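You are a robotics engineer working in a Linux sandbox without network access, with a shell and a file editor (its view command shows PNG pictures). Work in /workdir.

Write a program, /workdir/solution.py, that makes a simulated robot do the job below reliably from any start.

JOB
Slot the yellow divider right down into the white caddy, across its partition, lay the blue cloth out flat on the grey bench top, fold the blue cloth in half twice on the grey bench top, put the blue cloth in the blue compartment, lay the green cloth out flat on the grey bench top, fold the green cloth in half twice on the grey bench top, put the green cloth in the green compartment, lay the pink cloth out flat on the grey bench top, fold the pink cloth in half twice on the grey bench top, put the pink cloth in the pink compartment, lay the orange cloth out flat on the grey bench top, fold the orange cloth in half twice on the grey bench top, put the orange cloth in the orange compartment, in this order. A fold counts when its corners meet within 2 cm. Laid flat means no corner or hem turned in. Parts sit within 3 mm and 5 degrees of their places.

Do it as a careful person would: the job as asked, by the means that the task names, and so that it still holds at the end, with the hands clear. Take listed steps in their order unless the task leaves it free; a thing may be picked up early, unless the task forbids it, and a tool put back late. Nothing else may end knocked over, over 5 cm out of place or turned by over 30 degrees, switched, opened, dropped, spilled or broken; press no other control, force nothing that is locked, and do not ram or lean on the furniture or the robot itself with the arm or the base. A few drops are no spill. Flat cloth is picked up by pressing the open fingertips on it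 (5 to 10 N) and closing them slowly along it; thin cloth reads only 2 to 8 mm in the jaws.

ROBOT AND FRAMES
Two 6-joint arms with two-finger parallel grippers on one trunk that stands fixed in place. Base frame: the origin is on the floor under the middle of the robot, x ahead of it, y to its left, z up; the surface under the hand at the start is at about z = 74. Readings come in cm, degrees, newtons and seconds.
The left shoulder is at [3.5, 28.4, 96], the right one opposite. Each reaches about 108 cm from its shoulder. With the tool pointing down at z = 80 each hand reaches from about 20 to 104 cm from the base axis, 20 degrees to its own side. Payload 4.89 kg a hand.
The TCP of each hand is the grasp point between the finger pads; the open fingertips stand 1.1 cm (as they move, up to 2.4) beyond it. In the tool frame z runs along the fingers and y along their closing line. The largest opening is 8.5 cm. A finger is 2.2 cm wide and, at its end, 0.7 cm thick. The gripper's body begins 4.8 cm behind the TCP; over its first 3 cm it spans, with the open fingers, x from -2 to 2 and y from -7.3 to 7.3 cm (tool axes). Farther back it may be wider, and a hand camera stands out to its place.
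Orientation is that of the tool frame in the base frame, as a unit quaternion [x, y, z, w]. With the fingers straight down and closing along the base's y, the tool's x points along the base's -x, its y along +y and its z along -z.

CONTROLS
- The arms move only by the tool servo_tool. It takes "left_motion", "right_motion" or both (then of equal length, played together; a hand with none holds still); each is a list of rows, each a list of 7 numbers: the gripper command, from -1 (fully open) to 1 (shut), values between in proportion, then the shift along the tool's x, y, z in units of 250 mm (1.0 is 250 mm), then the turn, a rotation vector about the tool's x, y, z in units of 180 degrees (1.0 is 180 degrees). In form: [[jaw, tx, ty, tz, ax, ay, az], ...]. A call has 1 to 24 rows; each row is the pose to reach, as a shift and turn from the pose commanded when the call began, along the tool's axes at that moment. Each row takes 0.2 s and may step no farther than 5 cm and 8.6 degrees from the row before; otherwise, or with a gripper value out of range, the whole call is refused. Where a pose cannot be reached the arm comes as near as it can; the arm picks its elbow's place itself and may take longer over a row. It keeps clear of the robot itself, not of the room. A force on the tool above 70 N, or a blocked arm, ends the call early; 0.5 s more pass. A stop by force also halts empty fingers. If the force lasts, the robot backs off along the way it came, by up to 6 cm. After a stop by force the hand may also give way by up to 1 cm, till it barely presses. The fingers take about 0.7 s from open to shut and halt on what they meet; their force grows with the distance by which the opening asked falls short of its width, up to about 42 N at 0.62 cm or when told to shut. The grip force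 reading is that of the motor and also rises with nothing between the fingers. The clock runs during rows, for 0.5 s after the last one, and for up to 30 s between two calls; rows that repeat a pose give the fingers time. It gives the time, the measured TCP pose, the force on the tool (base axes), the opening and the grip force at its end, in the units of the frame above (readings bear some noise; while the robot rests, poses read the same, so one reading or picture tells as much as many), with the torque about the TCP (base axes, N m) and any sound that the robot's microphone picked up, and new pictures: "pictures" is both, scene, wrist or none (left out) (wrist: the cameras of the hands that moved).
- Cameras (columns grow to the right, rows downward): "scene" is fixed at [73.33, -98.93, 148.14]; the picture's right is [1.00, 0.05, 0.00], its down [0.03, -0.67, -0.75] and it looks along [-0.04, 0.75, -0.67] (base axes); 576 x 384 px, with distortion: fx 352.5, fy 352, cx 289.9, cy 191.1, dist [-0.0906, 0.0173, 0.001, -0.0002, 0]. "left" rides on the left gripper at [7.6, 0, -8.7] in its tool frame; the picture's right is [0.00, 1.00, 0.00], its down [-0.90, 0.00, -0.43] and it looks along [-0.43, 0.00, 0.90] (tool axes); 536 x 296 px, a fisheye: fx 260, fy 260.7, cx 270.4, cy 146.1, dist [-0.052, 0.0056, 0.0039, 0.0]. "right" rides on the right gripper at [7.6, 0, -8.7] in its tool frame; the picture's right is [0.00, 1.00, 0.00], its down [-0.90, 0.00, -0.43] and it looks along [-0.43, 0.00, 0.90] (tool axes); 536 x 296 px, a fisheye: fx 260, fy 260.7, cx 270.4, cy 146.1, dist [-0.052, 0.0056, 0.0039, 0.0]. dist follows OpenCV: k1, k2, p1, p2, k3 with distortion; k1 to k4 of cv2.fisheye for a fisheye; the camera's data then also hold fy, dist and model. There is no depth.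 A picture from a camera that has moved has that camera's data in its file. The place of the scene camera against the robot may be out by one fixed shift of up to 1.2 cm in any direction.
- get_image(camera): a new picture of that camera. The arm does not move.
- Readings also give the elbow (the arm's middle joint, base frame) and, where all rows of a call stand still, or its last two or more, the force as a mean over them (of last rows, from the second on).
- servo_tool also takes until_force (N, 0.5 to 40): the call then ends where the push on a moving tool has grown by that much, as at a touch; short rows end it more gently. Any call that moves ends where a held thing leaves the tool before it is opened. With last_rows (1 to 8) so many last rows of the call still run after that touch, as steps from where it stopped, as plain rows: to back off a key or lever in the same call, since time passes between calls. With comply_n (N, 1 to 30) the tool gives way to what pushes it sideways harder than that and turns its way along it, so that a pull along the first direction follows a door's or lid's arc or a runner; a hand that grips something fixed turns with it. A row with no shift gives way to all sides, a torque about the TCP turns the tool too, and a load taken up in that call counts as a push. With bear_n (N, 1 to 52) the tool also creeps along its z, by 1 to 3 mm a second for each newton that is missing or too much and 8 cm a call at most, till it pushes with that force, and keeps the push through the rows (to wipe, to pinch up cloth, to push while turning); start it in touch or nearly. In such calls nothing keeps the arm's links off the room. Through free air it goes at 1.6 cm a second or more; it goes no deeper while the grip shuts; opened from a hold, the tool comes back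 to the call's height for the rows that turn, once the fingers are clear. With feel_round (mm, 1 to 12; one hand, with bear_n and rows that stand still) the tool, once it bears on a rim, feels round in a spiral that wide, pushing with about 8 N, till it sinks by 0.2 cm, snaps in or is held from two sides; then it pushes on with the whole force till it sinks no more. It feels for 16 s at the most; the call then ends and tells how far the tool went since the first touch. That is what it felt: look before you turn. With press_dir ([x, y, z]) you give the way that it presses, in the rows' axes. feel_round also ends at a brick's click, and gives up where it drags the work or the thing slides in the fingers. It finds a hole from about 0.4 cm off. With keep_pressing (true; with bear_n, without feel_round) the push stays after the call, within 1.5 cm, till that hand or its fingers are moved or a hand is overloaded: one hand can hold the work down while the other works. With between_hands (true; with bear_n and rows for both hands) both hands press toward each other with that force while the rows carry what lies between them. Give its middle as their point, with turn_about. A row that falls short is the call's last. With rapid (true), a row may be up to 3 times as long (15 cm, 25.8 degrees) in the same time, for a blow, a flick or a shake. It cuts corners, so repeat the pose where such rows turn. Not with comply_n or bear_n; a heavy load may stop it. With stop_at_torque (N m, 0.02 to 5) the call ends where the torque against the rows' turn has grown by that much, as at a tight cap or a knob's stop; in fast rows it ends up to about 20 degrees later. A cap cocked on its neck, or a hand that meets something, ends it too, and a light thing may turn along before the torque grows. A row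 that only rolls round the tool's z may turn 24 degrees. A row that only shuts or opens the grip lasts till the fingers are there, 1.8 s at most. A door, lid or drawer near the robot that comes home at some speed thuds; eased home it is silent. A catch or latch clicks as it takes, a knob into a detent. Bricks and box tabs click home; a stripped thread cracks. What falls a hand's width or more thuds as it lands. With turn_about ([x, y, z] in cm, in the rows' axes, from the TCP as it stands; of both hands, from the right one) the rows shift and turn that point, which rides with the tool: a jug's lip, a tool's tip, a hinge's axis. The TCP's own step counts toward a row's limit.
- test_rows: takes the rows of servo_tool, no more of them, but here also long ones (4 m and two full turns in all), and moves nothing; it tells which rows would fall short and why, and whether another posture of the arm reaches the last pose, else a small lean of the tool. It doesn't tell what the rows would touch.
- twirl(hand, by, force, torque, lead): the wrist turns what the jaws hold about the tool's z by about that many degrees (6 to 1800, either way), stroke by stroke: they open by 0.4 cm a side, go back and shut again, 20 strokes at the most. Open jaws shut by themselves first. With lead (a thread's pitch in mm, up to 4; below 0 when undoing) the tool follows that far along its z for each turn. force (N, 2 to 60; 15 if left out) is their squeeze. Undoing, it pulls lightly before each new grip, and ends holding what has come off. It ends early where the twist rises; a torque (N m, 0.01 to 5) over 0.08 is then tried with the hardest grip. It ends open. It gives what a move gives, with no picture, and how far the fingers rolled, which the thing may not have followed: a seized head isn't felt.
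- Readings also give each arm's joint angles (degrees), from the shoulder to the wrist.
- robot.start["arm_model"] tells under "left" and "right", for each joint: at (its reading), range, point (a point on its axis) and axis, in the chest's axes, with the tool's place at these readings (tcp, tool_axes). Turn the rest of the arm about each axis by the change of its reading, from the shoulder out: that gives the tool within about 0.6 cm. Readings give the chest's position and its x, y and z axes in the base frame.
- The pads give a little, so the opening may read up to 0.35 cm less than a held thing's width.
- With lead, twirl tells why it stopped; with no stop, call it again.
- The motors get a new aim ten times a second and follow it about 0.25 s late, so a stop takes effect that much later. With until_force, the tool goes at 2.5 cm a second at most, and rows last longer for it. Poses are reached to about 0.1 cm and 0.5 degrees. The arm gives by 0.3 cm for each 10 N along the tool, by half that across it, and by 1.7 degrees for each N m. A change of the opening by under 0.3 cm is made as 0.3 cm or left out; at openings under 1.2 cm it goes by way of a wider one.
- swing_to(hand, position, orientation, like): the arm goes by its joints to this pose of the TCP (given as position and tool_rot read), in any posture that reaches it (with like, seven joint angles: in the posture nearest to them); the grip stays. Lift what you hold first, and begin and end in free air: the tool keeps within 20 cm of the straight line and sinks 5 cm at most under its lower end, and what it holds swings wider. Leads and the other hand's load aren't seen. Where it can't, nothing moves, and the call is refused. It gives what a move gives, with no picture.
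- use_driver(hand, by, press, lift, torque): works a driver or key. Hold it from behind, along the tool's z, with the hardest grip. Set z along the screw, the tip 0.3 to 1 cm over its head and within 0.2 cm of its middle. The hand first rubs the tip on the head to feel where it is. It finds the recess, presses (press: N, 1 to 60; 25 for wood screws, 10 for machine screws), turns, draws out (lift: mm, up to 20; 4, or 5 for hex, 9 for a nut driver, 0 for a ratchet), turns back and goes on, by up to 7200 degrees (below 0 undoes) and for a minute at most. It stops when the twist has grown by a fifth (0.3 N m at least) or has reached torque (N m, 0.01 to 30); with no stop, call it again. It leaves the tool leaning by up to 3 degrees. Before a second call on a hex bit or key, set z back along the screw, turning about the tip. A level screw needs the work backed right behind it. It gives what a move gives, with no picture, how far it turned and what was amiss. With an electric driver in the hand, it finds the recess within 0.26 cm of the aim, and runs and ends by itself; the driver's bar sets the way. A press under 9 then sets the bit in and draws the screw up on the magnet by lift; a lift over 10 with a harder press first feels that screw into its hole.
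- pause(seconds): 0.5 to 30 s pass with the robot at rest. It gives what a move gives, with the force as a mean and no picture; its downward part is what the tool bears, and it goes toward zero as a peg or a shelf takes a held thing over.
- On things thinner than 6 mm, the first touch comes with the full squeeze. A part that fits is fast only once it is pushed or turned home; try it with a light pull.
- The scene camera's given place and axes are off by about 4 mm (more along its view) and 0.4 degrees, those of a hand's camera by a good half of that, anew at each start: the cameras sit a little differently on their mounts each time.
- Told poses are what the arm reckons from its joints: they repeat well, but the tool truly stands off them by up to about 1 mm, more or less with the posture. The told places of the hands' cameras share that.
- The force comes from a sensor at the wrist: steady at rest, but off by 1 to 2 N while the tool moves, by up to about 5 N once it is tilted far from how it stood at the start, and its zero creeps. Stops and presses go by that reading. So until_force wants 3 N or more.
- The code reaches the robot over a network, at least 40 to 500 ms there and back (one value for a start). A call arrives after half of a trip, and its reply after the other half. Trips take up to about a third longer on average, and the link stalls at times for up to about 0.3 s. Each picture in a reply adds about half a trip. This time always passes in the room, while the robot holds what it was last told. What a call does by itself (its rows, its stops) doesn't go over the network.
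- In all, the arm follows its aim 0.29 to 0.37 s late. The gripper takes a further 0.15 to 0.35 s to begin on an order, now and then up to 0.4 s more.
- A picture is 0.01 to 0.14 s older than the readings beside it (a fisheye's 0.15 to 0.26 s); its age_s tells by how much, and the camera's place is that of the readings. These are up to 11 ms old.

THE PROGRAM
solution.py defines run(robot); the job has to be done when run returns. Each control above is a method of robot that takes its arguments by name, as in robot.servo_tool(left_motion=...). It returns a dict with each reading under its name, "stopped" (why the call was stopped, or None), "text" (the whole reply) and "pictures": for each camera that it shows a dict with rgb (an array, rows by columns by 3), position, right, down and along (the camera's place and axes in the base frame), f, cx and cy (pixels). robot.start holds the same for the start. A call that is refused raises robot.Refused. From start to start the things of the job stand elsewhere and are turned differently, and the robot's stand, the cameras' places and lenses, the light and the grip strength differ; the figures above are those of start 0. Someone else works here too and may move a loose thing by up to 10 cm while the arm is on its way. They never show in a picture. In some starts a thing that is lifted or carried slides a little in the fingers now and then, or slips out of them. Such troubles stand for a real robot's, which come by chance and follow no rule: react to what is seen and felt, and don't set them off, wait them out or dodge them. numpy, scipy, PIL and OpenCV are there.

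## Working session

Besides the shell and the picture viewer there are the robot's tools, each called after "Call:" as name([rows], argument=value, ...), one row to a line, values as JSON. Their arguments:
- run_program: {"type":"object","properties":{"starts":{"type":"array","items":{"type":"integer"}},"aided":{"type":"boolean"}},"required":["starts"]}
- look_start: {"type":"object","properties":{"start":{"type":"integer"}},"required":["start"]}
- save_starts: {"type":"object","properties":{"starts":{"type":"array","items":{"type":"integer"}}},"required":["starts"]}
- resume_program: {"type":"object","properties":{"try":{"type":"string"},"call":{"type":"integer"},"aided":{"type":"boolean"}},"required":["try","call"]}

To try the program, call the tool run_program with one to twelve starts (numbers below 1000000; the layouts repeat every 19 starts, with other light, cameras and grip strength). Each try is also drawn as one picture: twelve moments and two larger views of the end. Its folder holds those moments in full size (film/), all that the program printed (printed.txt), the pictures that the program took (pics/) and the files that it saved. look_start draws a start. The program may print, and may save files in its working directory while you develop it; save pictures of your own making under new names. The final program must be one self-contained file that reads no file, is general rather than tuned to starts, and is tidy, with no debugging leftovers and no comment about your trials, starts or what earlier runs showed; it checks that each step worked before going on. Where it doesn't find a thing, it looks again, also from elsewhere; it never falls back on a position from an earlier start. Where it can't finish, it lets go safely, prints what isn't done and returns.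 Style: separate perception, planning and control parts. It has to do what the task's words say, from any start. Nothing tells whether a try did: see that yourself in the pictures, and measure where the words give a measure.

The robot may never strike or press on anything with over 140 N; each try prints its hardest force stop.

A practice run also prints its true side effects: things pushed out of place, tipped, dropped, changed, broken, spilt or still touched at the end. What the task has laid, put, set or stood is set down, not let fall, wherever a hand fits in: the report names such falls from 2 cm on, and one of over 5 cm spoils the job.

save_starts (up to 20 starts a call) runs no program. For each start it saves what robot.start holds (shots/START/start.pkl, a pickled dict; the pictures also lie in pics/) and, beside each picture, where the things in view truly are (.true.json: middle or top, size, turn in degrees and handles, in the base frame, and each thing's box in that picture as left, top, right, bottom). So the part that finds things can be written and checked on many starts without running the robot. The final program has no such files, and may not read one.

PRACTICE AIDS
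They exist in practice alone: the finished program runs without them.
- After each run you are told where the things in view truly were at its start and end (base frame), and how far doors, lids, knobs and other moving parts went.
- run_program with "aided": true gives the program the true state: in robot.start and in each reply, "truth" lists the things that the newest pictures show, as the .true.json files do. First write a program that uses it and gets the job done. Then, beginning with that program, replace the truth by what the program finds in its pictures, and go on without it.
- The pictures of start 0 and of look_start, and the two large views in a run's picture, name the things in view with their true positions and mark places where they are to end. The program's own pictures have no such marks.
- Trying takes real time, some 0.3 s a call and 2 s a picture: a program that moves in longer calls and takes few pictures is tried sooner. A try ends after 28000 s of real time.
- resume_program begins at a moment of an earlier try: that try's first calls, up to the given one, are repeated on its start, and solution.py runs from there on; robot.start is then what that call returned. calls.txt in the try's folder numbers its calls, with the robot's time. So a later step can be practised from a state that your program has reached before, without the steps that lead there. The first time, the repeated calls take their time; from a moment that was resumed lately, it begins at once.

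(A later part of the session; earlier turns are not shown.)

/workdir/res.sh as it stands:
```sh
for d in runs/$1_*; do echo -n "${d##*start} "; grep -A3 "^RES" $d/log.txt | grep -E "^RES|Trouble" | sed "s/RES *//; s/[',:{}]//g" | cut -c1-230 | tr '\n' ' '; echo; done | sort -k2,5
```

Call:
run_program(starts=[209,210,211,212,213,215,216,218,220,222,226,227], aided=true)

```text
start 209: the program ran to its end; ended at 237 s after 92 calls; force stops 0; side effects: none; picture: runs/027_start209/film.png
truly, at the start (base frame, cm): yellow divider middle [64.0, -21.0, 77.2], turned -90.0 degrees; blue cloth middle [54.8, 20.2, 75.8], its own corners [[59.8, 21.9, 74.1], [52.1, 24.3, 74.1], [45.1, 11.2, 74.3], [65.0, 14.9, 74.1]], 36% lying open; grey bench top top [70.0, -12.7, 74.0], turned -90.0 degrees; blue compartment top [55.6, -33.6, 74.4], turned -90.0 degrees; green cloth middle [74.4, 30.7, 75.7], its own corners [[78.0, 31.1, 74.1], [74.8, 24.8, 74.1], [80.7, 28.3, 77.3], [77.4, 41.4, 74.1]], 24% lying open; green compartment top [55.6, -50.4, 74.4], turned -90.0 degrees; pink cloth middle [86.8, 13.5, 75.4], its own corners [[82.6, 21.9, 74.1], [83.2, 12.2, 74.1], [92.4, 2.2, 74.1], [97.4, 11.3, 74.5]], 29% lying open; pink compartment top [72.4, -33.6, 74.4], turned -90.0 degrees; orange cloth middle [86.2, -12.5, 75.5], its own corners [[84.2, -3.5, 74.1], [90.4, -11.4, 74.1], [91.0, -22.7, 74.5], [74.4, -9.6, 74.1]], 38% lying open; orange compartment top [72.4, -50.4, 74.4], turned -90.0 degrees; white cloth caddy middle [64.0, -42.0, 76.0], turned -90.0 degrees; divider stand middle [64.0, -21.0, 75.1], turned -90.0 degrees
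truly, at the end (base frame, cm): yellow divider middle [64.0, -21.0, 77.2], turned -90.0 degrees; blue cloth middle [55.6, -33.1, 74.9], its own corners [[48.5, -28.0, 75.0], [50.0, -26.7, 75.7], [50.3, -26.6, 75.7], [50.2, -27.3, 74.7]], 27% lying open; grey bench top top [70.0, -12.7, 74.0], turned -90.0 degrees; blue compartment top [55.6, -33.6, 74.4], turned -90.0 degrees; green cloth middle [74.4, 30.7, 75.7], its own corners [[78.0, 31.1, 74.1], [74.8, 24.8, 74.1], [80.7, 28.3, 77.3], [77.4, 41.4, 74.1]], 24% lying open; green compartment top [55.6, -50.4, 74.4], turned -90.0 degrees; pink cloth middle [86.8, 13.5, 75.4], its own corners [[82.6, 21.9, 74.1], [83.2, 12.2, 74.1], [92.4, 2.2, 74.1], [97.4, 11.3, 74.5]], 29% lying open; pink compartment top [72.4, -33.6, 74.4], turned -90.0 degrees; orange cloth middle [86.2, -12.5, 75.5], its own corners [[84.2, -3.5, 74.1], [90.4, -11.4, 74.1], [91.0, -22.7, 74.5], [74.4, -9.6, 74.1]], 38% lying open; orange compartment top [72.4, -50.4, 74.4], turned -90.0 degrees; white cloth caddy middle [64.0, -42.0, 76.0], turned -90.0 degrees; divider stand middle [64.0, -21.0, 75.1], turned -90.0 degrees

start 210: the program ran to its end; ended at 145 s after 61 calls; force stops 0; side effects: none; picture: runs/027_start210/film.png
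truly, at the start (base frame, cm): yellow divider middle [64.0, -16.0, 77.2], turned -90.0 degrees; blue cloth middle [54.8, 25.2, 75.8], its own corners [[59.8, 26.9, 74.1], [52.1, 29.3, 74.1], [45.1, 16.2, 74.3], [65.0, 19.9, 74.1]], 36% lying open; grey bench top top [70.0, -7.7, 74.0], turned -90.0 degrees; blue compartment top [55.6, -28.6, 74.4], turned -90.0 degrees; green cloth middle [74.2, 36.4, 75.7], its own corners [[77.2, 35.9, 74.1], [71.4, 27.7, 76.2], [79.7, 33.1, 78.0], [76.8, 47.6, 74.1]], 25% lying open; green compartment top [55.6, -45.4, 74.4], turned -90.0 degrees; pink cloth middle [90.0, 17.8, 75.4], its own corners [[85.2, 23.8, 74.1], [84.4, 16.0, 74.1], [97.6, 8.1, 74.1], [98.3, 11.3, 74.2]], 26% lying open; pink compartment top [72.4, -28.6, 74.4], turned -90.0 degrees; orange cloth middle [86.2, -7.5, 75.5], its own corners [[84.2, 1.5, 74.1], [90.4, -6.4, 74.1], [91.0, -17.7, 74.5], [74.4, -4.6, 74.1]], 38% lying open; orange compartment top [72.4, -45.4, 74.4], turned -90.0 degrees; divider stand middle [64.0, -16.0, 75.1], turned -90.0 degrees; white cloth caddy middle [64.0, -37.0, 76.0], turned -90.0 degrees
truly, at the end (base frame, cm): yellow divider middle [64.0, -16.0, 77.2], turned -90.0 degrees; blue cloth middle [60.6, 7.9, 74.4], its own corners [[52.4, 11.5, 74.3], [54.5, 13.4, 75.0], [54.4, 13.7, 75.1], [53.8, 12.7, 74.2]], 28% lying open; grey bench top top [70.0, -7.7, 74.0], turned -90.0 degrees; blue compartment top [55.6, -28.6, 74.4], turned -90.0 degrees; green cloth middle [74.2, 36.4, 75.7], its own corners [[77.2, 35.9, 74.1], [71.4, 27.7, 76.2], [79.7, 33.1, 78.0], [76.8, 47.6, 74.1]], 25% lying open; green compartment top [55.6, -45.4, 74.4], turned -90.0 degrees; pink cloth middle [90.0, 17.8, 75.4], its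 own corners [[85.2, 23.8, 74.1], [84.4, 16.0, 74.1], [97.6, 8.1, 74.1], [98.3, 11.3, 74.2]], 26% lying open; pink compartment top [72.4, -28.6, 74.4], turned -90.0 degrees; orange cloth middle [86.2, -7.5, 75.5], its own corners [[84.2, 1.5, 74.1], [90.4, -6.4, 74.1], [91.0, -17.7, 74.5], [74.4, -4.6, 74.1]], 38% lying open; orange compartment top [72.4, -45.4, 74.4], turned -90.0 degrees; divider stand middle [64.0, -16.0, 75.1], turned -90.0 degrees

start 211: the program ran to its end; ended at 240 s after 93 calls; force stops 0; side effects: none; picture: runs/027_start211/film.png
truly, at the start (base frame, cm): yellow divider middle [59.0, -21.0, 77.2], turned -90.0 degrees; blue cloth middle [49.8, 20.2, 75.8], its own corners [[54.8, 21.9, 74.1], [47.1, 24.3, 74.1], [40.1, 11.2, 74.3], [60.0, 14.9, 74.1]], 36% lying open; grey bench top top [65.0, -12.7, 74.0], turned -90.0 degrees; blue compartment top [50.6, -33.6, 74.4], turned -90.0 degrees; green cloth middle [69.5, 30.8, 75.8], its own corners [[71.9, 30.5, 74.1], [69.9, 24.2, 74.3], [74.8, 31.1, 78.0], [73.6, 40.7, 74.1]], 22% lying open; green compartment top [50.6, -50.4, 74.4], turned -90.0 degrees; pink cloth middle [82.7, 11.2, 75.4], its own corners [[78.9, 18.0, 74.1], [79.5, 10.2, 74.1], [89.2, -0.3, 74.1], [80.2, 9.1, 75.0]], 22% lying open; pink compartment top [67.4, -33.6, 74.4], turned -90.0 degrees; orange cloth middle [81.2, -12.5, 75.5], its own corners [[79.2, -3.5, 74.1], [85.4, -11.4, 74.1], [86.0, -22.7, 74.5], [69.4, -9.6, 74.1]], 38% lying open; orange compartment top [67.4, -50.4, 74.4], turned -90.0 degrees; divider stand middle [59.0, -21.0, 75.1], turned -90.0 degrees; white cloth caddy middle [59.0, -42.0, 76.0], turned -90.0 degrees
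truly, at the end (base frame, cm): yellow divider middle [59.0, -21.0, 77.2], turned -90.0 degrees; blue cloth middle [50.8, -33.3, 75.0], its own corners [[45.6, -25.9, 74.8], [43.4, -29.8, 75.6], [44.2, -28.3, 75.4], [45.7, -26.5, 74.5]], 26% lying open; grey bench top top [65.0, -12.7, 74.0], turned -90.0 degrees; blue compartment top [50.6, -33.6, 74.4], turned -90.0 degrees; green cloth middle [69.5, 30.8, 75.8], its own corners [[71.9, 30.5, 74.1], [69.9, 24.2, 74.3], [74.8, 31.1, 78.0], [73.6, 40.7, 74.1]], 22% lying open; green compartment top [50.6, -50.4, 74.4], turned -90.0 degrees; pink cloth middle [82.7, 11.2, 75.4], its own corners [[78.9, 18.0, 74.1], [79.5, 10.2, 74.1], [89.2, -0.3, 74.1], [80.2, 9.1, 75.0]], 22% lying open; pink compartment top [67.4, -33.6, 74.4], turned -90.0 degrees; orange cloth middle [81.2, -12.5, 75.5], its own corners [[79.2, -3.5, 74.1], [85.4, -11.4, 74.1], [86.0, -22.7, 74.5], [69.4, -9.6, 74.1]], 38% lying open; orange compartment top [67.4, -50.4, 74.4], turned -90.0 degrees; white cloth caddy middle [59.0, -42.0, 76.0], turned -90.0 degrees; divider stand middle [59.0, -21.0, 75.1], turned -90.0 degrees

start 212: the program ran to its end; ended at 264 s after 107 calls; force stops 0; side effects: none; picture: runs/027_start212/film.png
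truly, at the start (base frame, cm): yellow divider middle [49.0, -21.0, 77.2], turned -90.0 degrees; blue cloth middle [39.7, 20.2, 75.8], its own corners [[44.8, 21.9, 74.1], [37.1, 24.3, 74.1], [30.1, 11.2, 74.3], [50.0, 14.9, 74.1]], 36% lying open; grey bench top top [55.0, -12.7, 74.0], turned -90.0 degrees; blue compartment top [40.6, -33.6, 74.4], turned -90.0 degrees; green cloth middle [60.5, 28.4, 75.6], its own corners [[64.4, 20.8, 74.1], [68.2, 32.6, 75.7], [51.0, 37.6, 74.1], [49.9, 19.9, 76.7]], 46% lying open; green compartment top [40.6, -50.4, 74.4], turned -90.0 degrees; pink cloth middle [67.0, 11.4, 75.5], its own corners [[63.3, 19.5, 74.1], [63.6, 12.1, 74.1], [72.3, -0.1, 74.1], [75.3, 4.7, 74.8]], 24% lying open; pink compartment top [57.4, -33.6, 74.4], turned -90.0 degrees; orange cloth middle [71.2, -12.5, 75.5], its own corners [[69.2, -3.4, 74.1], [75.4, -11.4, 74.1], [76.0, -22.7, 74.5], [59.4, -9.6, 74.1]], 38% lying open; orange compartment top [57.4, -50.4, 74.4], turned -90.0 degrees; white cloth caddy middle [49.0, -42.0, 76.0], turned -90.0 degrees; divider stand middle [49.0, -21.0, 75.1], turned -90.0 degrees
truly, at the end (base frame, cm): yellow divider middle [49.0, -21.0, 77.2], turned -90.0 degrees; blue cloth middle [40.8, -34.2, 74.8], its own corners [[32.9, -40.0, 74.6], [35.6, -39.9, 74.7], [35.6, -39.8, 74.5], [34.3, -40.4, 74.9]], 28% lying open; grey bench top top [55.0, -12.7, 74.0], turned -90.0 degrees; blue compartment top [40.6, -33.6, 74.4], turned -90.0 degrees; green cloth middle [60.5, 28.4, 75.6], its own corners [[64.4, 20.8, 74.1], [68.2, 32.6, 75.7], [51.0, 37.6, 74.1], [49.9, 19.9, 76.8]], 46% lying open; green compartment top [40.6, -50.4, 74.4], turned -90.0 degrees; pink cloth middle [67.0, 11.3,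 75.4], its own corners [[63.3, 19.5, 74.1], [63.6, 12.1, 74.1], [72.2, -0.1, 74.1], [74.9, 4.0, 74.8]], 24% lying open; pink compartment top [57.4, -33.6, 74.4], turned -90.0 degrees; orange cloth middle [71.2, -12.5, 75.5], its own corners [[69.2, -3.4, 74.1], [75.4, -11.4, 74.1], [76.0, -22.7, 74.5], [59.4, -9.6, 74.1]], 38% lying open; orange compartment top [57.4, -50.4, 74.4], turned -90.0 degrees; divider stand middle [49.0, -21.0, 75.1], turned -90.0 degrees; white cloth caddy middle [49.0, -42.0, 76.0], turned -90.0 degrees

start 213: the program ran to its end; ended at 142 s after 60 calls; force stops 0; side effects: none; picture: runs/027_start213/film.png
truly, at the start (base frame, cm): yellow divider middle [54.0, -21.0, 77.2], turned -90.0 degrees; blue cloth middle [44.7, 20.2, 75.8], its own corners [[49.8, 21.9, 74.1], [42.1, 24.3, 74.1], [35.1, 11.2, 74.3], [55.0, 14.9, 74.1]], 36% lying open; grey bench top top [60.0, -12.7, 74.0], turned -90.0 degrees; blue compartment top [45.6, -33.6, 74.4], turned -90.0 degrees; green cloth middle [64.0, 30.7, 75.8], its own corners [[67.1, 31.2, 74.1], [64.9, 24.2, 74.1], [69.5, 27.5, 77.5], [69.0, 39.3, 74.1]], 23% lying open; green compartment top [45.6, -50.4, 74.4], turned -90.0 degrees; pink cloth middle [78.2, 12.8, 75.4], its own corners [[73.9, 19.5, 74.1], [71.7, 11.4, 74.1], [84.6, 2.1, 74.1], [87.1, 7.4, 74.5]], 29% lying open; pink compartment top [62.4, -33.6, 74.4], turned -90.0 degrees; orange cloth middle [76.2, -12.5, 75.5], its own corners [[74.2, -3.4, 74.1], [80.4, -11.4, 74.1], [81.0, -22.7, 74.5], [64.4, -9.6, 74.1]], 38% lying open; orange compartment top [62.4, -50.4, 74.4], turned -90.0 degrees; white cloth caddy middle [54.0, -42.0, 76.0], turned -90.0 degrees; divider stand middle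 [54.0, -21.0, 75.1], turned -90.0 degrees
truly, at the end (base frame, cm): yellow divider middle [54.0, -21.0, 77.2], turned -90.0 degrees; blue cloth middle [52.6, 7.0, 74.4], its own corners [[45.1, 11.9, 74.3], [46.5, 12.6, 75.2], [46.6, 12.7, 75.3], [47.3, 12.8, 74.1]], 26% lying open; grey bench top top [60.0, -12.7, 74.0], turned -90.0 degrees; blue compartment top [45.6, -33.6, 74.4], turned -90.0 degrees; green cloth middle [64.0, 30.7, 75.8], its own corners [[67.1, 31.2, 74.1], [64.9, 24.2, 74.1], [69.5, 27.5, 77.5], [69.0, 39.3, 74.1]], 23% lying open; pink cloth middle [78.3, 12.8, 75.3], its own corners [[73.9, 19.5, 74.1], [71.7, 11.4, 74.1], [84.6, 2.1, 74.1], [87.2, 7.4, 74.5]], 29% lying open; pink compartment top [62.4, -33.6, 74.4], turned -90.0 degrees; orange cloth middle [76.2, -12.5, 75.5], its own corners [[74.2, -3.4, 74.1], [80.4, -11.4, 74.1], [81.0, -22.7, 74.5], [64.4, -9.6, 74.1]], 38% lying open; orange compartment top [62.4, -50.4, 74.4], turned -90.0 degrees; divider stand middle [54.0, -21.0, 75.1], turned -90.0 degrees

start 215: the program ran to its end; ended at 243 s after 97 calls; force stops 0; side effects: none; picture: runs/027_start215/film.png
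truly, at the start (base frame, cm): yellow divider middle [64.0, -11.0, 77.2], turned -90.0 degrees; blue cloth middle [54.8, 30.2, 75.8], its own corners [[59.8, 31.9, 74.1], [52.1, 34.3, 74.1], [45.1, 21.2, 74.3], [65.0, 24.9, 74.1]], 36% lying open; grey bench top top [70.0, -2.7, 74.0], turned -90.0 degrees; blue compartment top [55.6, -23.6, 74.4], turned -90.0 degrees; green cloth middle [74.6, 41.8, 75.8], its own corners [[77.4, 41.0, 74.1], [74.8, 34.7, 75.9], [80.1, 39.5, 77.0], [76.5, 53.4, 74.1]], 23% lying open; green compartment top [55.6, -40.4, 74.4], turned -90.0 degrees; pink cloth middle [87.3, 23.2, 75.5], its own corners [[83.5, 29.7, 74.1], [82.3, 21.4, 74.1], [92.1, 11.0, 74.1], [97.1, 23.5, 74.5]], 30% lying open; pink compartment top [72.4, -23.6, 74.4], turned -90.0 degrees; orange cloth middle [86.2, -2.5, 75.5], its own corners [[84.2, 6.5, 74.1], [90.4, -1.4, 74.1], [91.0, -12.7, 74.5], [74.4, 0.4, 74.1]], 38% lying open; orange compartment top [72.4, -40.4, 74.4], turned -90.0 degrees; divider stand middle [64.0, -11.0, 75.1], turned -90.0 degrees; white cloth caddy middle [64.0, -32.0, 76.0], turned -90.0 degrees
truly, at the end (base frame, cm): yellow divider middle [64.0, -11.0, 77.2], turned -90.0 degrees; blue cloth middle [61.3, 10.5, 74.4], its own corners [[53.9, 15.3, 74.2], [54.6, 15.8, 74.9], [55.5, 15.8, 75.0], [55.4, 16.3, 74.3]], 27% lying open; grey bench top top [70.0, -2.7, 74.0], turned -90.0 degrees; blue compartment top [55.6, -23.6, 74.4], turned -90.0 degrees; green cloth middle [74.6, 41.8, 75.8], its own corners [[77.4, 41.0, 74.1], [74.8, 34.7, 75.9], [80.1, 39.5, 77.0], [76.5, 53.4, 74.1]], 23% lying open; green compartment top [55.6, -40.4, 74.4], turned -90.0 degrees; pink cloth middle [87.3, 23.2, 75.5], its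 own corners [[83.5, 29.7, 74.1], [82.3, 21.4, 74.1], [92.1, 11.0, 74.1], [97.1, 23.5, 74.5]], 30% lying open; pink compartment top [72.4, -23.6, 74.4], turned -90.0 degrees; orange cloth middle [86.2, -2.5, 75.5], its own corners [[84.2, 6.5, 74.1], [90.4, -1.4, 74.1], [91.0, -12.7, 74.5], [74.4, 0.4, 74.1]], 38% lying open; orange compartment top [72.4, -40.4, 74.4], turned -90.0 degrees; divider stand middle [64.0, -11.0, 75.1], turned -90.0 degrees; white cloth caddy middle [64.0, -32.0, 76.0], turned -90.0 degrees

start 216: the program ran to its end; ended at 227 s after 101 calls; force stops 0; side effects: none; picture: runs/027_start216/film.png
truly, at the start (base frame, cm): yellow divider middle [69.0, -21.0, 77.2], turned -90.0 degrees; blue cloth middle [59.8, 20.2, 75.8], its own corners [[64.8, 21.9, 74.1], [57.1, 24.3, 74.1], [50.1, 11.2, 74.3], [70.0, 14.9, 74.1]], 36% lying open; grey bench top top [75.0, -12.7, 74.0], turned -90.0 degrees; blue compartment top [60.6, -33.6, 74.4], turned -90.0 degrees; green cloth middle [78.9, 31.6, 75.9], its own corners [[82.5, 31.7, 74.1], [79.4, 25.6, 77.6], [84.2, 27.3, 76.5], [82.5, 41.9, 74.1]], 23% lying open; green compartment top [60.6, -50.4, 74.4], turned -90.0 degrees; pink cloth middle [89.5, 9.6, 75.3], its own corners [[85.5, 15.8, 74.3], [85.7, 7.3, 74.1], [94.9, -1.4, 74.1], [100.4, 7.4, 74.3]], 29% lying open; pink compartment top [77.4, -33.6, 74.4], turned -90.0 degrees; orange cloth middle [91.2, -12.5, 75.5], its own corners [[89.2, -3.5, 74.1], [95.4, -11.4, 74.1], [96.0, -22.7, 74.5], [79.4, -9.6, 74.1]], 38% lying open; orange compartment top [77.4, -50.4, 74.4], turned -90.0 degrees; white cloth caddy middle [69.0, -42.0, 76.0], turned -90.0 degrees; divider stand middle [69.0, -21.0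, 75.1], turned -90.0 degrees
truly, at the end (base frame, cm): yellow divider middle [69.0, -21.0, 77.2], turned -90.0 degrees; blue cloth middle [60.9, -32.4, 75.0], its own corners [[53.9, -26.8, 74.6], [56.4, -25.5, 75.1], [56.5, -25.6, 75.3], [55.5, -28.6, 74.5]], 27% lying open; grey bench top top [75.0, -12.7, 74.0], turned -90.0 degrees; blue compartment top [60.6, -33.6, 74.4], turned -90.0 degrees; green cloth middle [78.9, 31.6, 75.9], its own corners [[82.5, 31.7, 74.1], [79.4, 25.6, 77.6], [84.2, 27.3, 76.5], [82.5, 41.9, 74.1]], 23% lying open; green compartment top [60.6, -50.4, 74.4], turned -90.0 degrees; pink cloth middle [89.5, 9.6, 75.3], its own corners [[85.5, 15.8, 74.3], [85.7, 7.3, 74.1], [94.9, -1.4, 74.1], [100.4, 7.4, 74.3]], 30% lying open; pink compartment top [77.4, -33.6, 74.4], turned -90.0 degrees; orange cloth middle [91.2, -12.5, 75.5], its own corners [[89.2, -3.5, 74.1], [95.4, -11.4, 74.1], [96.0, -22.7, 74.5], [79.4, -9.6, 74.1]], 38% lying open; orange compartment top [77.4, -50.4, 74.4], turned -90.0 degrees; white cloth caddy middle [69.0, -42.0, 76.0], turned -90.0 degrees; divider stand middle [69.0, -21.0, 75.1], turned -90.0 degrees

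start 218: the program ran to its end; ended at 49 s after 20 calls; force stops 0; side effects: cloth blue is still touched; picture: runs/027_start218/film.png
truly, at the start (base frame, cm): yellow divider middle [54.0, -16.0, 77.2], turned -90.0 degrees; blue cloth middle [44.8, 25.2, 75.8], its own corners [[49.8, 26.9, 74.1], [42.1, 29.3, 74.1], [35.1, 16.2, 74.3], [55.0, 19.9, 74.1]], 36% lying open; grey bench top top [60.0, -7.7, 74.0], turned -90.0 degrees; blue compartment top [45.6, -28.6, 74.4], turned -90.0 degrees; green cloth middle [63.8, 36.5, 75.6], its own corners [[67.5, 36.3, 74.1], [65.3, 29.6, 74.3], [69.4, 35.0, 77.9], [67.6, 46.0, 74.1]], 23% lying open; green compartment top [45.6, -45.4, 74.4], turned -90.0 degrees; pink cloth middle [76.7, 16.8, 75.6], its own corners [[73.0, 23.8, 74.1], [71.7, 15.9, 74.1], [82.7, 5.8, 74.1], [85.5, 11.7, 75.4]], 24% lying open; pink compartment top [62.4, -28.6, 74.4], turned -90.0 degrees; orange cloth middle [76.2, -7.5, 75.5], its own corners [[74.2, 1.5, 74.1], [80.4, -6.4, 74.1], [81.0, -17.7, 74.5], [64.4, -4.6, 74.1]], 38% lying open; orange compartment top [62.4, -45.4, 74.4], turned -90.0 degrees; white cloth caddy middle [54.0, -37.0, 76.0], turned -90.0 degrees; divider stand middle [54.0, -16.0, 75.1], turned -90.0 degrees
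truly, at the end (base frame, cm): yellow divider middle [54.0, -16.0, 77.2], turned -90.0 degrees; blue cloth middle [44.8, 24.6, 75.9], its own corners [[50.0, 27.4, 74.1], [41.5, 28.4, 74.1], [35.4, 17.6, 75.8], [55.3, 18.8, 74.1]], 37% lying open; grey bench top top [60.0, -7.7, 74.0], turned -90.0 degrees; blue compartment top [45.6, -28.6, 74.4], turned -90.0 degrees; green cloth middle [63.8, 36.5, 75.6], its own corners [[67.5, 36.3, 74.1], [65.3, 29.6, 74.3], [69.4, 35.0, 77.9], [67.6, 46.0, 74.1]], 23% lying open; green compartment top [45.6, -45.4, 74.4], turned -90.0 degrees; pink cloth middle [76.7, 16.8, 75.6], its own corners [[73.0, 23.8, 74.1], [71.7, 15.9, 74.1], [82.7, 5.8, 74.1], [85.5, 11.7, 75.4]], 24% lying open; pink compartment top [62.4, -28.6, 74.4], turned -90.0 degrees; orange cloth middle [76.2, -7.5, 75.5], its own corners [[74.2, 1.5, 74.1], [80.4, -6.4, 74.1], [81.0, -17.7, 74.5], [64.4, -4.6, 74.1]], 38% lying open; orange compartment top [62.4, -45.4, 74.4], turned -90.0 degrees; divider stand middle [54.0, -16.0, 75.1], turned -90.0 degrees

start 220: the program ran to its end; ended at 231 s after 97 calls; force stops 0; side effects: cloth blue is still touched; picture: runs/027_start220/film.png
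truly, at the start (base frame, cm): yellow divider middle [64.0, -26.0, 77.2], turned -90.0 degrees; blue cloth middle [54.7, 15.2, 75.8], its own corners [[59.8, 16.9, 74.1], [52.1, 19.4, 74.1], [45.1, 6.2, 74.3], [65.0, 9.9, 74.1]], 36% lying open; grey bench top top [70.0, -17.7, 74.0], turned -90.0 degrees; blue compartment top [55.6, -38.6, 74.4], turned -90.0 degrees; green cloth middle [74.5, 26.7, 75.8], its own corners [[77.3, 26.2, 74.1], [75.3, 19.3, 74.4], [79.8, 23.8, 78.0], [75.1, 38.8, 74.1]], 23% lying open; green compartment top [55.6, -55.4, 74.4], turned -90.0 degrees; pink cloth middle [85.3, 7.6, 75.2], its own corners [[81.3, 14.0, 74.1], [80.4, 6.9, 74.1], [90.2, -4.0, 74.1], [94.1, 2.7, 75.3]], 25% lying open; pink compartment top [72.4, -38.6, 74.4], turned -90.0 degrees; orange cloth middle [86.2, -17.5, 75.5], its own corners [[84.2, -8.4, 74.1], [90.4, -16.4, 74.1], [91.0, -27.7, 74.5], [74.4, -14.6, 74.1]], 38% lying open; orange compartment top [72.4, -55.4, 74.4], turned -90.0 degrees; divider stand middle [64.0, -26.0, 75.1], turned -90.0 degrees; white cloth caddy middle [64.0, -47.0, 76.0], turned -90.0 degrees
truly, at the end (base frame, cm): yellow divider middle [64.0, -26.0, 77.2], turned -90.0 degrees; blue cloth middle [62.8, 2.8, 74.4], its own corners [[55.3, 7.8, 74.2], [57.6, 9.1, 75.2], [57.9, 9.4, 75.3], [56.6, 8.7, 74.1]], 26% lying open; grey bench top top [70.0, -17.7, 74.0], turned -90.0 degrees; blue compartment top [55.6, -38.6, 74.4], turned -90.0 degrees; green cloth middle [74.5, 26.7, 75.8], its own corners [[77.3, 26.2, 74.1], [75.3, 19.3, 74.4], [79.8, 23.8, 78.0], [75.1, 38.8, 74.1]], 23% lying open; green compartment top [55.6, -55.4, 74.4], turned -90.0 degrees; pink cloth middle [85.3, 7.6, 75.2], its own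 corners [[81.3, 14.0, 74.1], [80.4, 6.9, 74.1], [90.2, -4.0, 74.1], [94.1, 2.7, 75.3]], 26% lying open; pink compartment top [72.4, -38.6, 74.4], turned -90.0 degrees; orange cloth middle [86.2, -17.5, 75.5], its own corners [[84.2, -8.4, 74.1], [90.4, -16.4, 74.1], [91.0, -27.7, 74.5], [74.4, -14.6, 74.1]], 38% lying open; orange compartment top [72.4, -55.4, 74.4], turned -90.0 degrees; divider stand middle [64.0, -26.0, 75.1], turned -90.0 degrees

start 222: the program ran to its end; ended at 259 s after 92 calls; force stops 0; side effects: none; picture: runs/027_start222/film.png
truly, at the start (base frame, cm): yellow divider middle [69.0, -16.0, 77.2], turned -90.0 degrees; blue cloth middle [59.7, 25.2, 75.8], its own corners [[64.8, 26.9, 74.1], [57.1, 29.4, 74.1], [50.1, 16.2, 74.3], [70.0, 19.9, 74.1]], 36% lying open; grey bench top top [75.0, -7.7, 74.0], turned -90.0 degrees; blue compartment top [60.6, -28.6, 74.4], turned -90.0 degrees; green cloth middle [78.7, 36.3, 75.7], its own corners [[82.2, 36.0, 74.1], [80.5, 29.7, 74.4], [83.6, 34.7, 79.4], [82.6, 47.0, 74.1]], 27% lying open; green compartment top [60.6, -45.4, 74.4], turned -90.0 degrees; pink cloth middle [92.3, 18.5, 75.3], its own corners [[86.2, 22.8, 74.3], [85.2, 16.6, 74.1], [100.9, 10.0, 74.1], [101.8, 12.9, 74.2]], 27% lying open; pink compartment top [77.4, -28.6, 74.4], turned -90.0 degrees; orange cloth middle [91.2, -7.5, 75.5], its own corners [[89.2, 1.6, 74.1], [95.4, -6.4, 74.1], [96.0, -17.7, 74.5], [79.4, -4.6, 74.1]], 38% lying open; orange compartment top [77.4, -45.4, 74.4], turned -90.0 degrees; white cloth caddy middle [69.0, -37.0, 76.0], turned -90.0 degrees; divider stand middle [69.0, -16.0, 75.1], turned -90.0 degrees
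truly, at the end (base frame, cm): yellow divider middle [69.0, -16.0, 77.2], turned -90.0 degrees; blue cloth middle [60.3, -27.6, 74.8], its own corners [[52.5, -22.5, 75.1], [55.3, -21.5, 75.7], [55.6, -20.7, 76.1], [54.1, -21.8, 74.6]], 29% lying open; grey bench top top [75.0, -7.7, 74.0], turned -90.0 degrees; blue compartment top [60.6, -28.6, 74.4], turned -90.0 degrees; green cloth middle [78.7, 36.3, 75.7], its own corners [[82.2, 36.0, 74.1], [80.5, 29.7, 74.4], [83.6, 34.7, 79.4], [82.6, 47.0, 74.1]], 27% lying open; green compartment top [60.6, -45.4, 74.4], turned -90.0 degrees; pink cloth middle [92.3, 18.5, 75.3], its own corners [[86.2, 22.8, 74.3], [85.2, 16.6, 74.1], [100.9, 10.0, 74.1], [101.8, 12.9, 74.2]], 27% lying open; pink compartment top [77.4, -28.6, 74.4], turned -90.0 degrees; orange cloth middle [91.2, -7.5, 75.5], its own corners [[89.2, 1.6, 74.1], [95.4, -6.4, 74.1], [96.0, -17.7, 74.5], [79.4, -4.6, 74.1]], 38% lying open; orange compartment top [77.4, -45.4, 74.4], turned -90.0 degrees; white cloth caddy middle [69.0, -37.0, 76.0], turned -90.0 degrees; divider stand middle [69.0, -16.0, 75.1], turned -90.0 degrees

start 226: the program ran to its end; ended at 162 s after 65 calls; force stops 0; side effects: none; picture: runs/027_start226/film.png
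truly, at the start (base frame, cm): yellow divider middle [54.0, -26.0, 77.2], turned -90.0 degrees; blue cloth middle [44.8, 15.2, 75.8], its own corners [[49.8, 16.9, 74.1], [42.1, 19.3, 74.1], [35.1, 6.2, 74.3], [55.0, 9.9, 74.1]], 36% lying open; grey bench top top [60.0, -17.7, 74.0], turned -90.0 degrees; blue compartment top [45.6, -38.6, 74.4], turned -90.0 degrees; green cloth middle [70.9, 23.4, 75.6], its own corners [[75.9, 22.5, 74.1], [68.7, 16.3, 74.1], [75.5, 20.4, 76.1], [79.1, 30.3, 74.1]], 25% lying open; green compartment top [45.6, -55.4, 74.4], turned -90.0 degrees; pink cloth middle [74.9, 4.0, 75.2], its own corners [[70.5, 10.0, 74.2], [66.8, 4.4, 74.1], [80.3, -7.6, 74.3], [82.1, -4.0, 74.2]], 28% lying open; pink compartment top [62.4, -38.6, 74.4], turned -90.0 degrees; orange cloth middle [76.2, -17.5, 75.5], its own corners [[74.2, -8.5, 74.1], [80.4, -16.4, 74.1], [81.0, -27.7, 74.5], [64.4, -14.6, 74.1]], 38% lying open; orange compartment top [62.4, -55.4, 74.4], turned -90.0 degrees; white cloth caddy middle [54.0, -47.0, 76.0], turned -90.0 degrees; divider stand middle [54.0, -26.0, 75.1], turned -90.0 degrees
truly, at the end (base frame, cm): yellow divider middle [54.0, -26.0, 77.2], turned -90.0 degrees; blue cloth middle [50.0, 1.5, 74.5], its own corners [[43.1, 7.6, 74.2], [44.3, 7.1, 75.1], [44.5, 7.4, 75.3], [45.1, 8.3, 74.1]], 27% lying open; grey bench top top [60.0, -17.7, 74.0], turned -90.0 degrees; blue compartment top [45.6, -38.6, 74.4], turned -90.0 degrees; green cloth middle [70.9, 23.4, 75.6], its own corners [[75.9, 22.4, 74.1], [68.7, 16.3, 74.1], [75.4, 20.4, 76.4], [79.1, 30.3, 74.1]], 25% lying open; green compartment top [45.6, -55.4, 74.4], turned -90.0 degrees; pink cloth middle [74.9, 4.0, 75.1], its own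 corners [[70.5, 10.0, 74.2], [66.8, 4.4, 74.1], [80.3, -7.6, 74.3], [82.1, -4.0, 74.2]], 28% lying open; pink compartment top [62.4, -38.6, 74.4], turned -90.0 degrees; orange cloth middle [76.2, -17.5, 75.5], its own corners [[74.2, -8.5, 74.1], [80.4, -16.4, 74.1], [81.0, -27.7, 74.5], [64.4, -14.6, 74.1]], 38% lying open; orange compartment top [62.4, -55.4, 74.4], turned -90.0 degrees; divider stand middle [54.0, -26.0, 75.1], turned -90.0 degrees

start 227: the program ran to its end; ended at 230 s after 96 calls; force stops 0; side effects: none; picture: runs/027_start227/film.png
truly, at the start (base frame, cm): yellow divider middle [69.0, -31.0, 77.2], turned -90.0 degrees; blue cloth middle [59.8, 10.2, 75.8], its own corners [[64.8, 11.9, 74.1], [57.1, 14.4, 74.1], [50.1, 1.2, 74.3], [70.0, 4.9, 74.1]], 36% lying open; grey bench top top [75.0, -22.7, 74.0], turned -90.0 degrees; blue compartment top [60.6, -43.6, 74.4], turned -90.0 degrees; green cloth middle [78.9, 21.3, 75.7], its own corners [[82.6, 21.0, 74.1], [79.7, 14.3, 74.1], [84.7, 22.3, 79.0], [82.0, 32.5, 74.1]], 26% lying open; green compartment top [60.6, -60.4, 74.4], turned -90.0 degrees; pink cloth middle [90.8, 3.2, 75.5], its own corners [[84.7, 9.0, 74.5], [80.3, 3.9, 74.1], [98.4, -5.8, 74.1], [101.1, 4.2, 74.3]], 35% lying open; pink compartment top [77.4, -43.6, 74.4], turned -90.0 degrees; orange cloth middle [91.2, -22.5, 75.5], its own corners [[89.2, -13.4, 74.1], [95.4, -21.4, 74.1], [96.0, -32.7, 74.5], [79.5, -19.6, 74.1]], 38% lying open; orange compartment top [77.4, -60.4, 74.4], turned -90.0 degrees; divider stand middle [69.0, -31.0, 75.1], turned -90.0 degrees; white cloth caddy middle [69.0, -52.0, 76.0], turned -90.0 degrees
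truly, at the end (base frame, cm): yellow divider middle [69.0, -31.0, 77.2], turned -90.0 degrees; blue cloth middle [60.7, -44.4, 74.9], its own corners [[53.9, -50.4, 75.4], [55.0, -50.3, 74.7], [54.9, -50.7, 74.5], [55.0, -50.2, 76.3]], 26% lying open; grey bench top top [75.0, -22.7, 74.0], turned -90.0 degrees; blue compartment top [60.6, -43.6, 74.4], turned -90.0 degrees; green cloth middle [78.9, 21.3, 75.7], its own corners [[82.6, 21.0, 74.1], [79.7, 14.3, 74.1], [84.7, 22.3, 79.0], [82.0, 32.5, 74.1]], 26% lying open; green compartment top [60.6, -60.4, 74.4], turned -90.0 degrees; pink cloth middle [90.7, 3.3, 75.4], its own corners [[84.7, 9.0, 74.6], [79.6, 5.4, 74.1], [98.4, -5.8, 74.1], [101.1, 4.2, 74.3]], 35% lying open; pink compartment top [77.4, -43.6, 74.4], turned -90.0 degrees; orange cloth middle [91.2, -22.5, 75.5], its own corners [[89.2, -13.4, 74.1], [95.4, -21.4, 74.1], [96.0, -32.7, 74.5], [79.5, -19.6, 74.1]], 38% lying open; orange compartment top [77.4, -60.4, 74.4], turned -90.0 degrees; divider stand middle [69.0, -31.0, 75.1], turned -90.0 degrees; white cloth caddy middle [69.0, -52.0, 76.0], turned -90.0 degrees
```

```bash
cd /workdir && ./res.sh 027
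```

```text
218 ^^^^^^^^^^^   File "solution.py" line 1288 in check_hold     raise Trouble("the fingers hold nothing") <run_path>.Trouble the fingers hold nothing  
210 deep 1 tilt 0 52 W [0.64 0.35] len [12.8 12.4 13.1 12.6] curl [0.9 0.7 0.1 0.4] hang [8.0 7.9 10.4 9.0] MAX 3.0 long[-0.1 2.0 0.6] lat[-0.3 -2.2 -1.0] z[1.1 1.0 0.3 0.2] E1.6 g1.39/1.33 p.64/.64 l.64/.35 top 1.6 splay 9 
213 deep 1 tilt 25 51 W [0.52 0.43] len [12.7 12.4 13.2 12.3] curl [1.2 1.0 0.1 0.3] hang [7.7 8.0 9.4 7.4] MAX 2.4 long[0.1 1.5 -0.7] lat[-0.1 -0.8 0.1] z[1.3 1.2 0.3 0.1] E0.4 g1.32/1.25 p.52/.48 l.52/.43 top 1.6 splay 6 
226 deep 1 tilt 25 56 W [0.41 0.67] len [12.6 12.5 13.1 12.2] curl [0.9 0.7 0.1 1.7] hang [7.3 7.7 9.1 7.1] MAX 2.1 long[0.2 1.4 -0.6] lat[-0.3 0.2 0.9] z[1.3 1.1 0.2 0.1] E0.8 g1.26/1.33 p.41/.70 l.41/.67 top 2.1 splay 6 
209 tilt 15 full 0 47 W [0.35 0.35] len [12.6 12.3 13.2 12.4] curl [1.0 0.8 0.1 1.3] hang [10.0 10.2 12.2 9.7] MAX 3.2 long[0.2 1.5 -1.0] lat[-0.2 -1.9 0.1] z[1.2 1.1 0.1 0.6] E1.1 p.49/.32 l.32/.32 P.35/.55 l.35/.55 c.35/.35 l.35/.35 P.52/.41 l.35/.35 c.35/.35 l.35/.35 top 1.7 splay 9 stow [[0.32]] MAX 2.3 long[0.3 1.8 0.1] lat[-0.1 -1.4 -0.7] z[1.7 1.7 1.0 0.7] 
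212 tilt 15 full 0 49 W [0.59 0.84] len [12.4 12.9 12.6 13.0] curl [0.2 0.1 0.8 1.0] hang [9.9 11.7 9.3 8.9] MAX 3.4 long[1.5 -1.5 -1.8] lat[-0.8 -0.3 0.0] z[0.5 0.3 0.2 0.1] E1.0 p.44/.92 l.44/.92 P.44/.40 l.44/.40 c.40/.35 l.40/.35 P.40/.44 l.40/.40 c.59/.88 l.59/.84 top 1.9 splay 6 stow [[0.97]] MAX 2.7 long[1.4 -1.3 -1.3] lat[-0.4 -0.5 -0.6] z[0.9 0.6 0.7 0.5] 
216 tilt 15 full 0 52 W [0.4 0.36] len [12.7 12.4 13.1 12.6] curl [1.3 1.2 0.1 0.2] hang [8.9 9.0 11.1 9.4] MAX 2.2 long[0.0 1.6 -0.2] lat[0.2 -1.3 -0.1] z[1.3 1.2 0.2 0.4] E1.1 p.43/.52 l.43/.52 P.43/.52 l.43/.52 c.40/.36 l.36/.36 P.40/.49 l.40/.43 c.49/.36 l.40/.36 top 1.8 splay 6 stow [[0.32]] MAX 3.2 long[0.1 2.6 1.0] lat[0.1 -1.2 -3.0] z[1.3 1.1 0.6 0.5] 
222 tilt 15 full 0 48 W [0.4 0.4] len [12.7 12.5 13.0 12.3] curl [1.3 0.9 0.1 0.8] hang [8.9 9.1 11.3 9.0] MAX 2.3 long[0.0 1.6 -0.3] lat[-0.3 -1.7 -0.7] z[1.4 1.1 0.2 0.2] E0.9 p.43/.88 l.43/.36 P.49/.56 l.43/.52 c.40/.36 l.36/.36 P.79/.56 l.76/.52 c.52/.40 l.40/.40 top 1.6 splay 9 stow [[0.59]] MAX 3.6 long[0.3 3.1 1.5] lat[-0.8 -1.8 -1.1] z[2.1 1.7 1.1 0.6] 
211 tilt 15 full 1 47 W [0.44 0.48] len [12.6 12.8 12.7 12.5] curl [1.0 0.9 0.1 0.3] hang [9.6 11.2 10.5 10.0] MAX 4.1 long[1.5 -0.6 -1.1] lat[-1.9 1.4 1.3] z[0.8 0.8 0.3 0.1] E2.4 p1.00/.44 l.92/.41 c.92/.41 l.92/.41 P.95/.48 l.88/.48 c.65/.36 l.65/.36 P.48/.56 l.44/.48 top 3.3 splay 6 stow [[0.44]] MAX 4.5 long[0.8 -1.4 -1.5] lat[-1.5 2.4 1.8] z[1.4 1.6 0.8 0.5] 
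215 tilt 15 full 1 48 W [0.36 0.48] len [12.6 12.5 13.1 12.7] curl [0.8 0.7 0.1 0.1] hang [9.9 10.1 11.4 10.2] MAX 1.9 long[0.2 0.9 -0.6] lat[0.2 -0.3 0.8] z[1.1 1.0 0.2 0.3] E0.0 p.36/.48 l.36/.43 c.43/.32 l.41/.32 P.99/.56 l.99/.52 c.41/.32 l.41/.32 P.48/.52 l.36/.48 top 1.5 splay 6 ^^^^^^^^^^^   File "solution.py" line 1288 in check_hold     raise Trouble("the fingers hold nothing") <run_path>.Trouble the fingers hold nothing  
220 tilt 15 full 1 50 W [0.81 0.53] len [12.4 12.6 12.8 12.7] curl [1.0 0.9 0.1 1.2] hang [9.0 9.3 11.3 10.0] MAX 2.8 long[0.2 2.0 0.8] lat[-0.4 -1.9 -1.0] z[1.3 1.2 0.3 0.1] E1.4 p.44/.55 l.44/.53 c.44/.32 l.44/.32 P.48/.76 l.48/.71 c.85/.32 l.81/.32 P.85/.53 l.81/.53 top 1.5 splay 6 ^^^^^^^^^^^   File "solution.py" line 1288 in check_hold     raise Trouble("the fingers hold nothing") <run_path>.Trouble the fingers hold nothing  
227 tilt 15 full 1 52 W [0.4 0.48] len [12.8 13.1 12.4 12.5] curl [1.5 0.2 0.8 1.0] hang [8.7 10.4 9.0 8.8] MAX 2.0 long[1.3 -0.5 -0.7] lat[-0.3 -0.5 -0.0] z[1.7 0.5 0.2 0.1] E0.7 p.44/.36 l.44/.36 c.40/.32 l.40/.32 P.32/.32 l.32/.32 c.44/.44 l.44/.44 P.40/.53 l.40/.48 top 1.7 splay 9 stow [[0.32]] MAX 1.1 long[1.1 0.0 0.1] lat[0.2 0.1 0.5] z[2.3 1.4 0.7 0.5] 
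```

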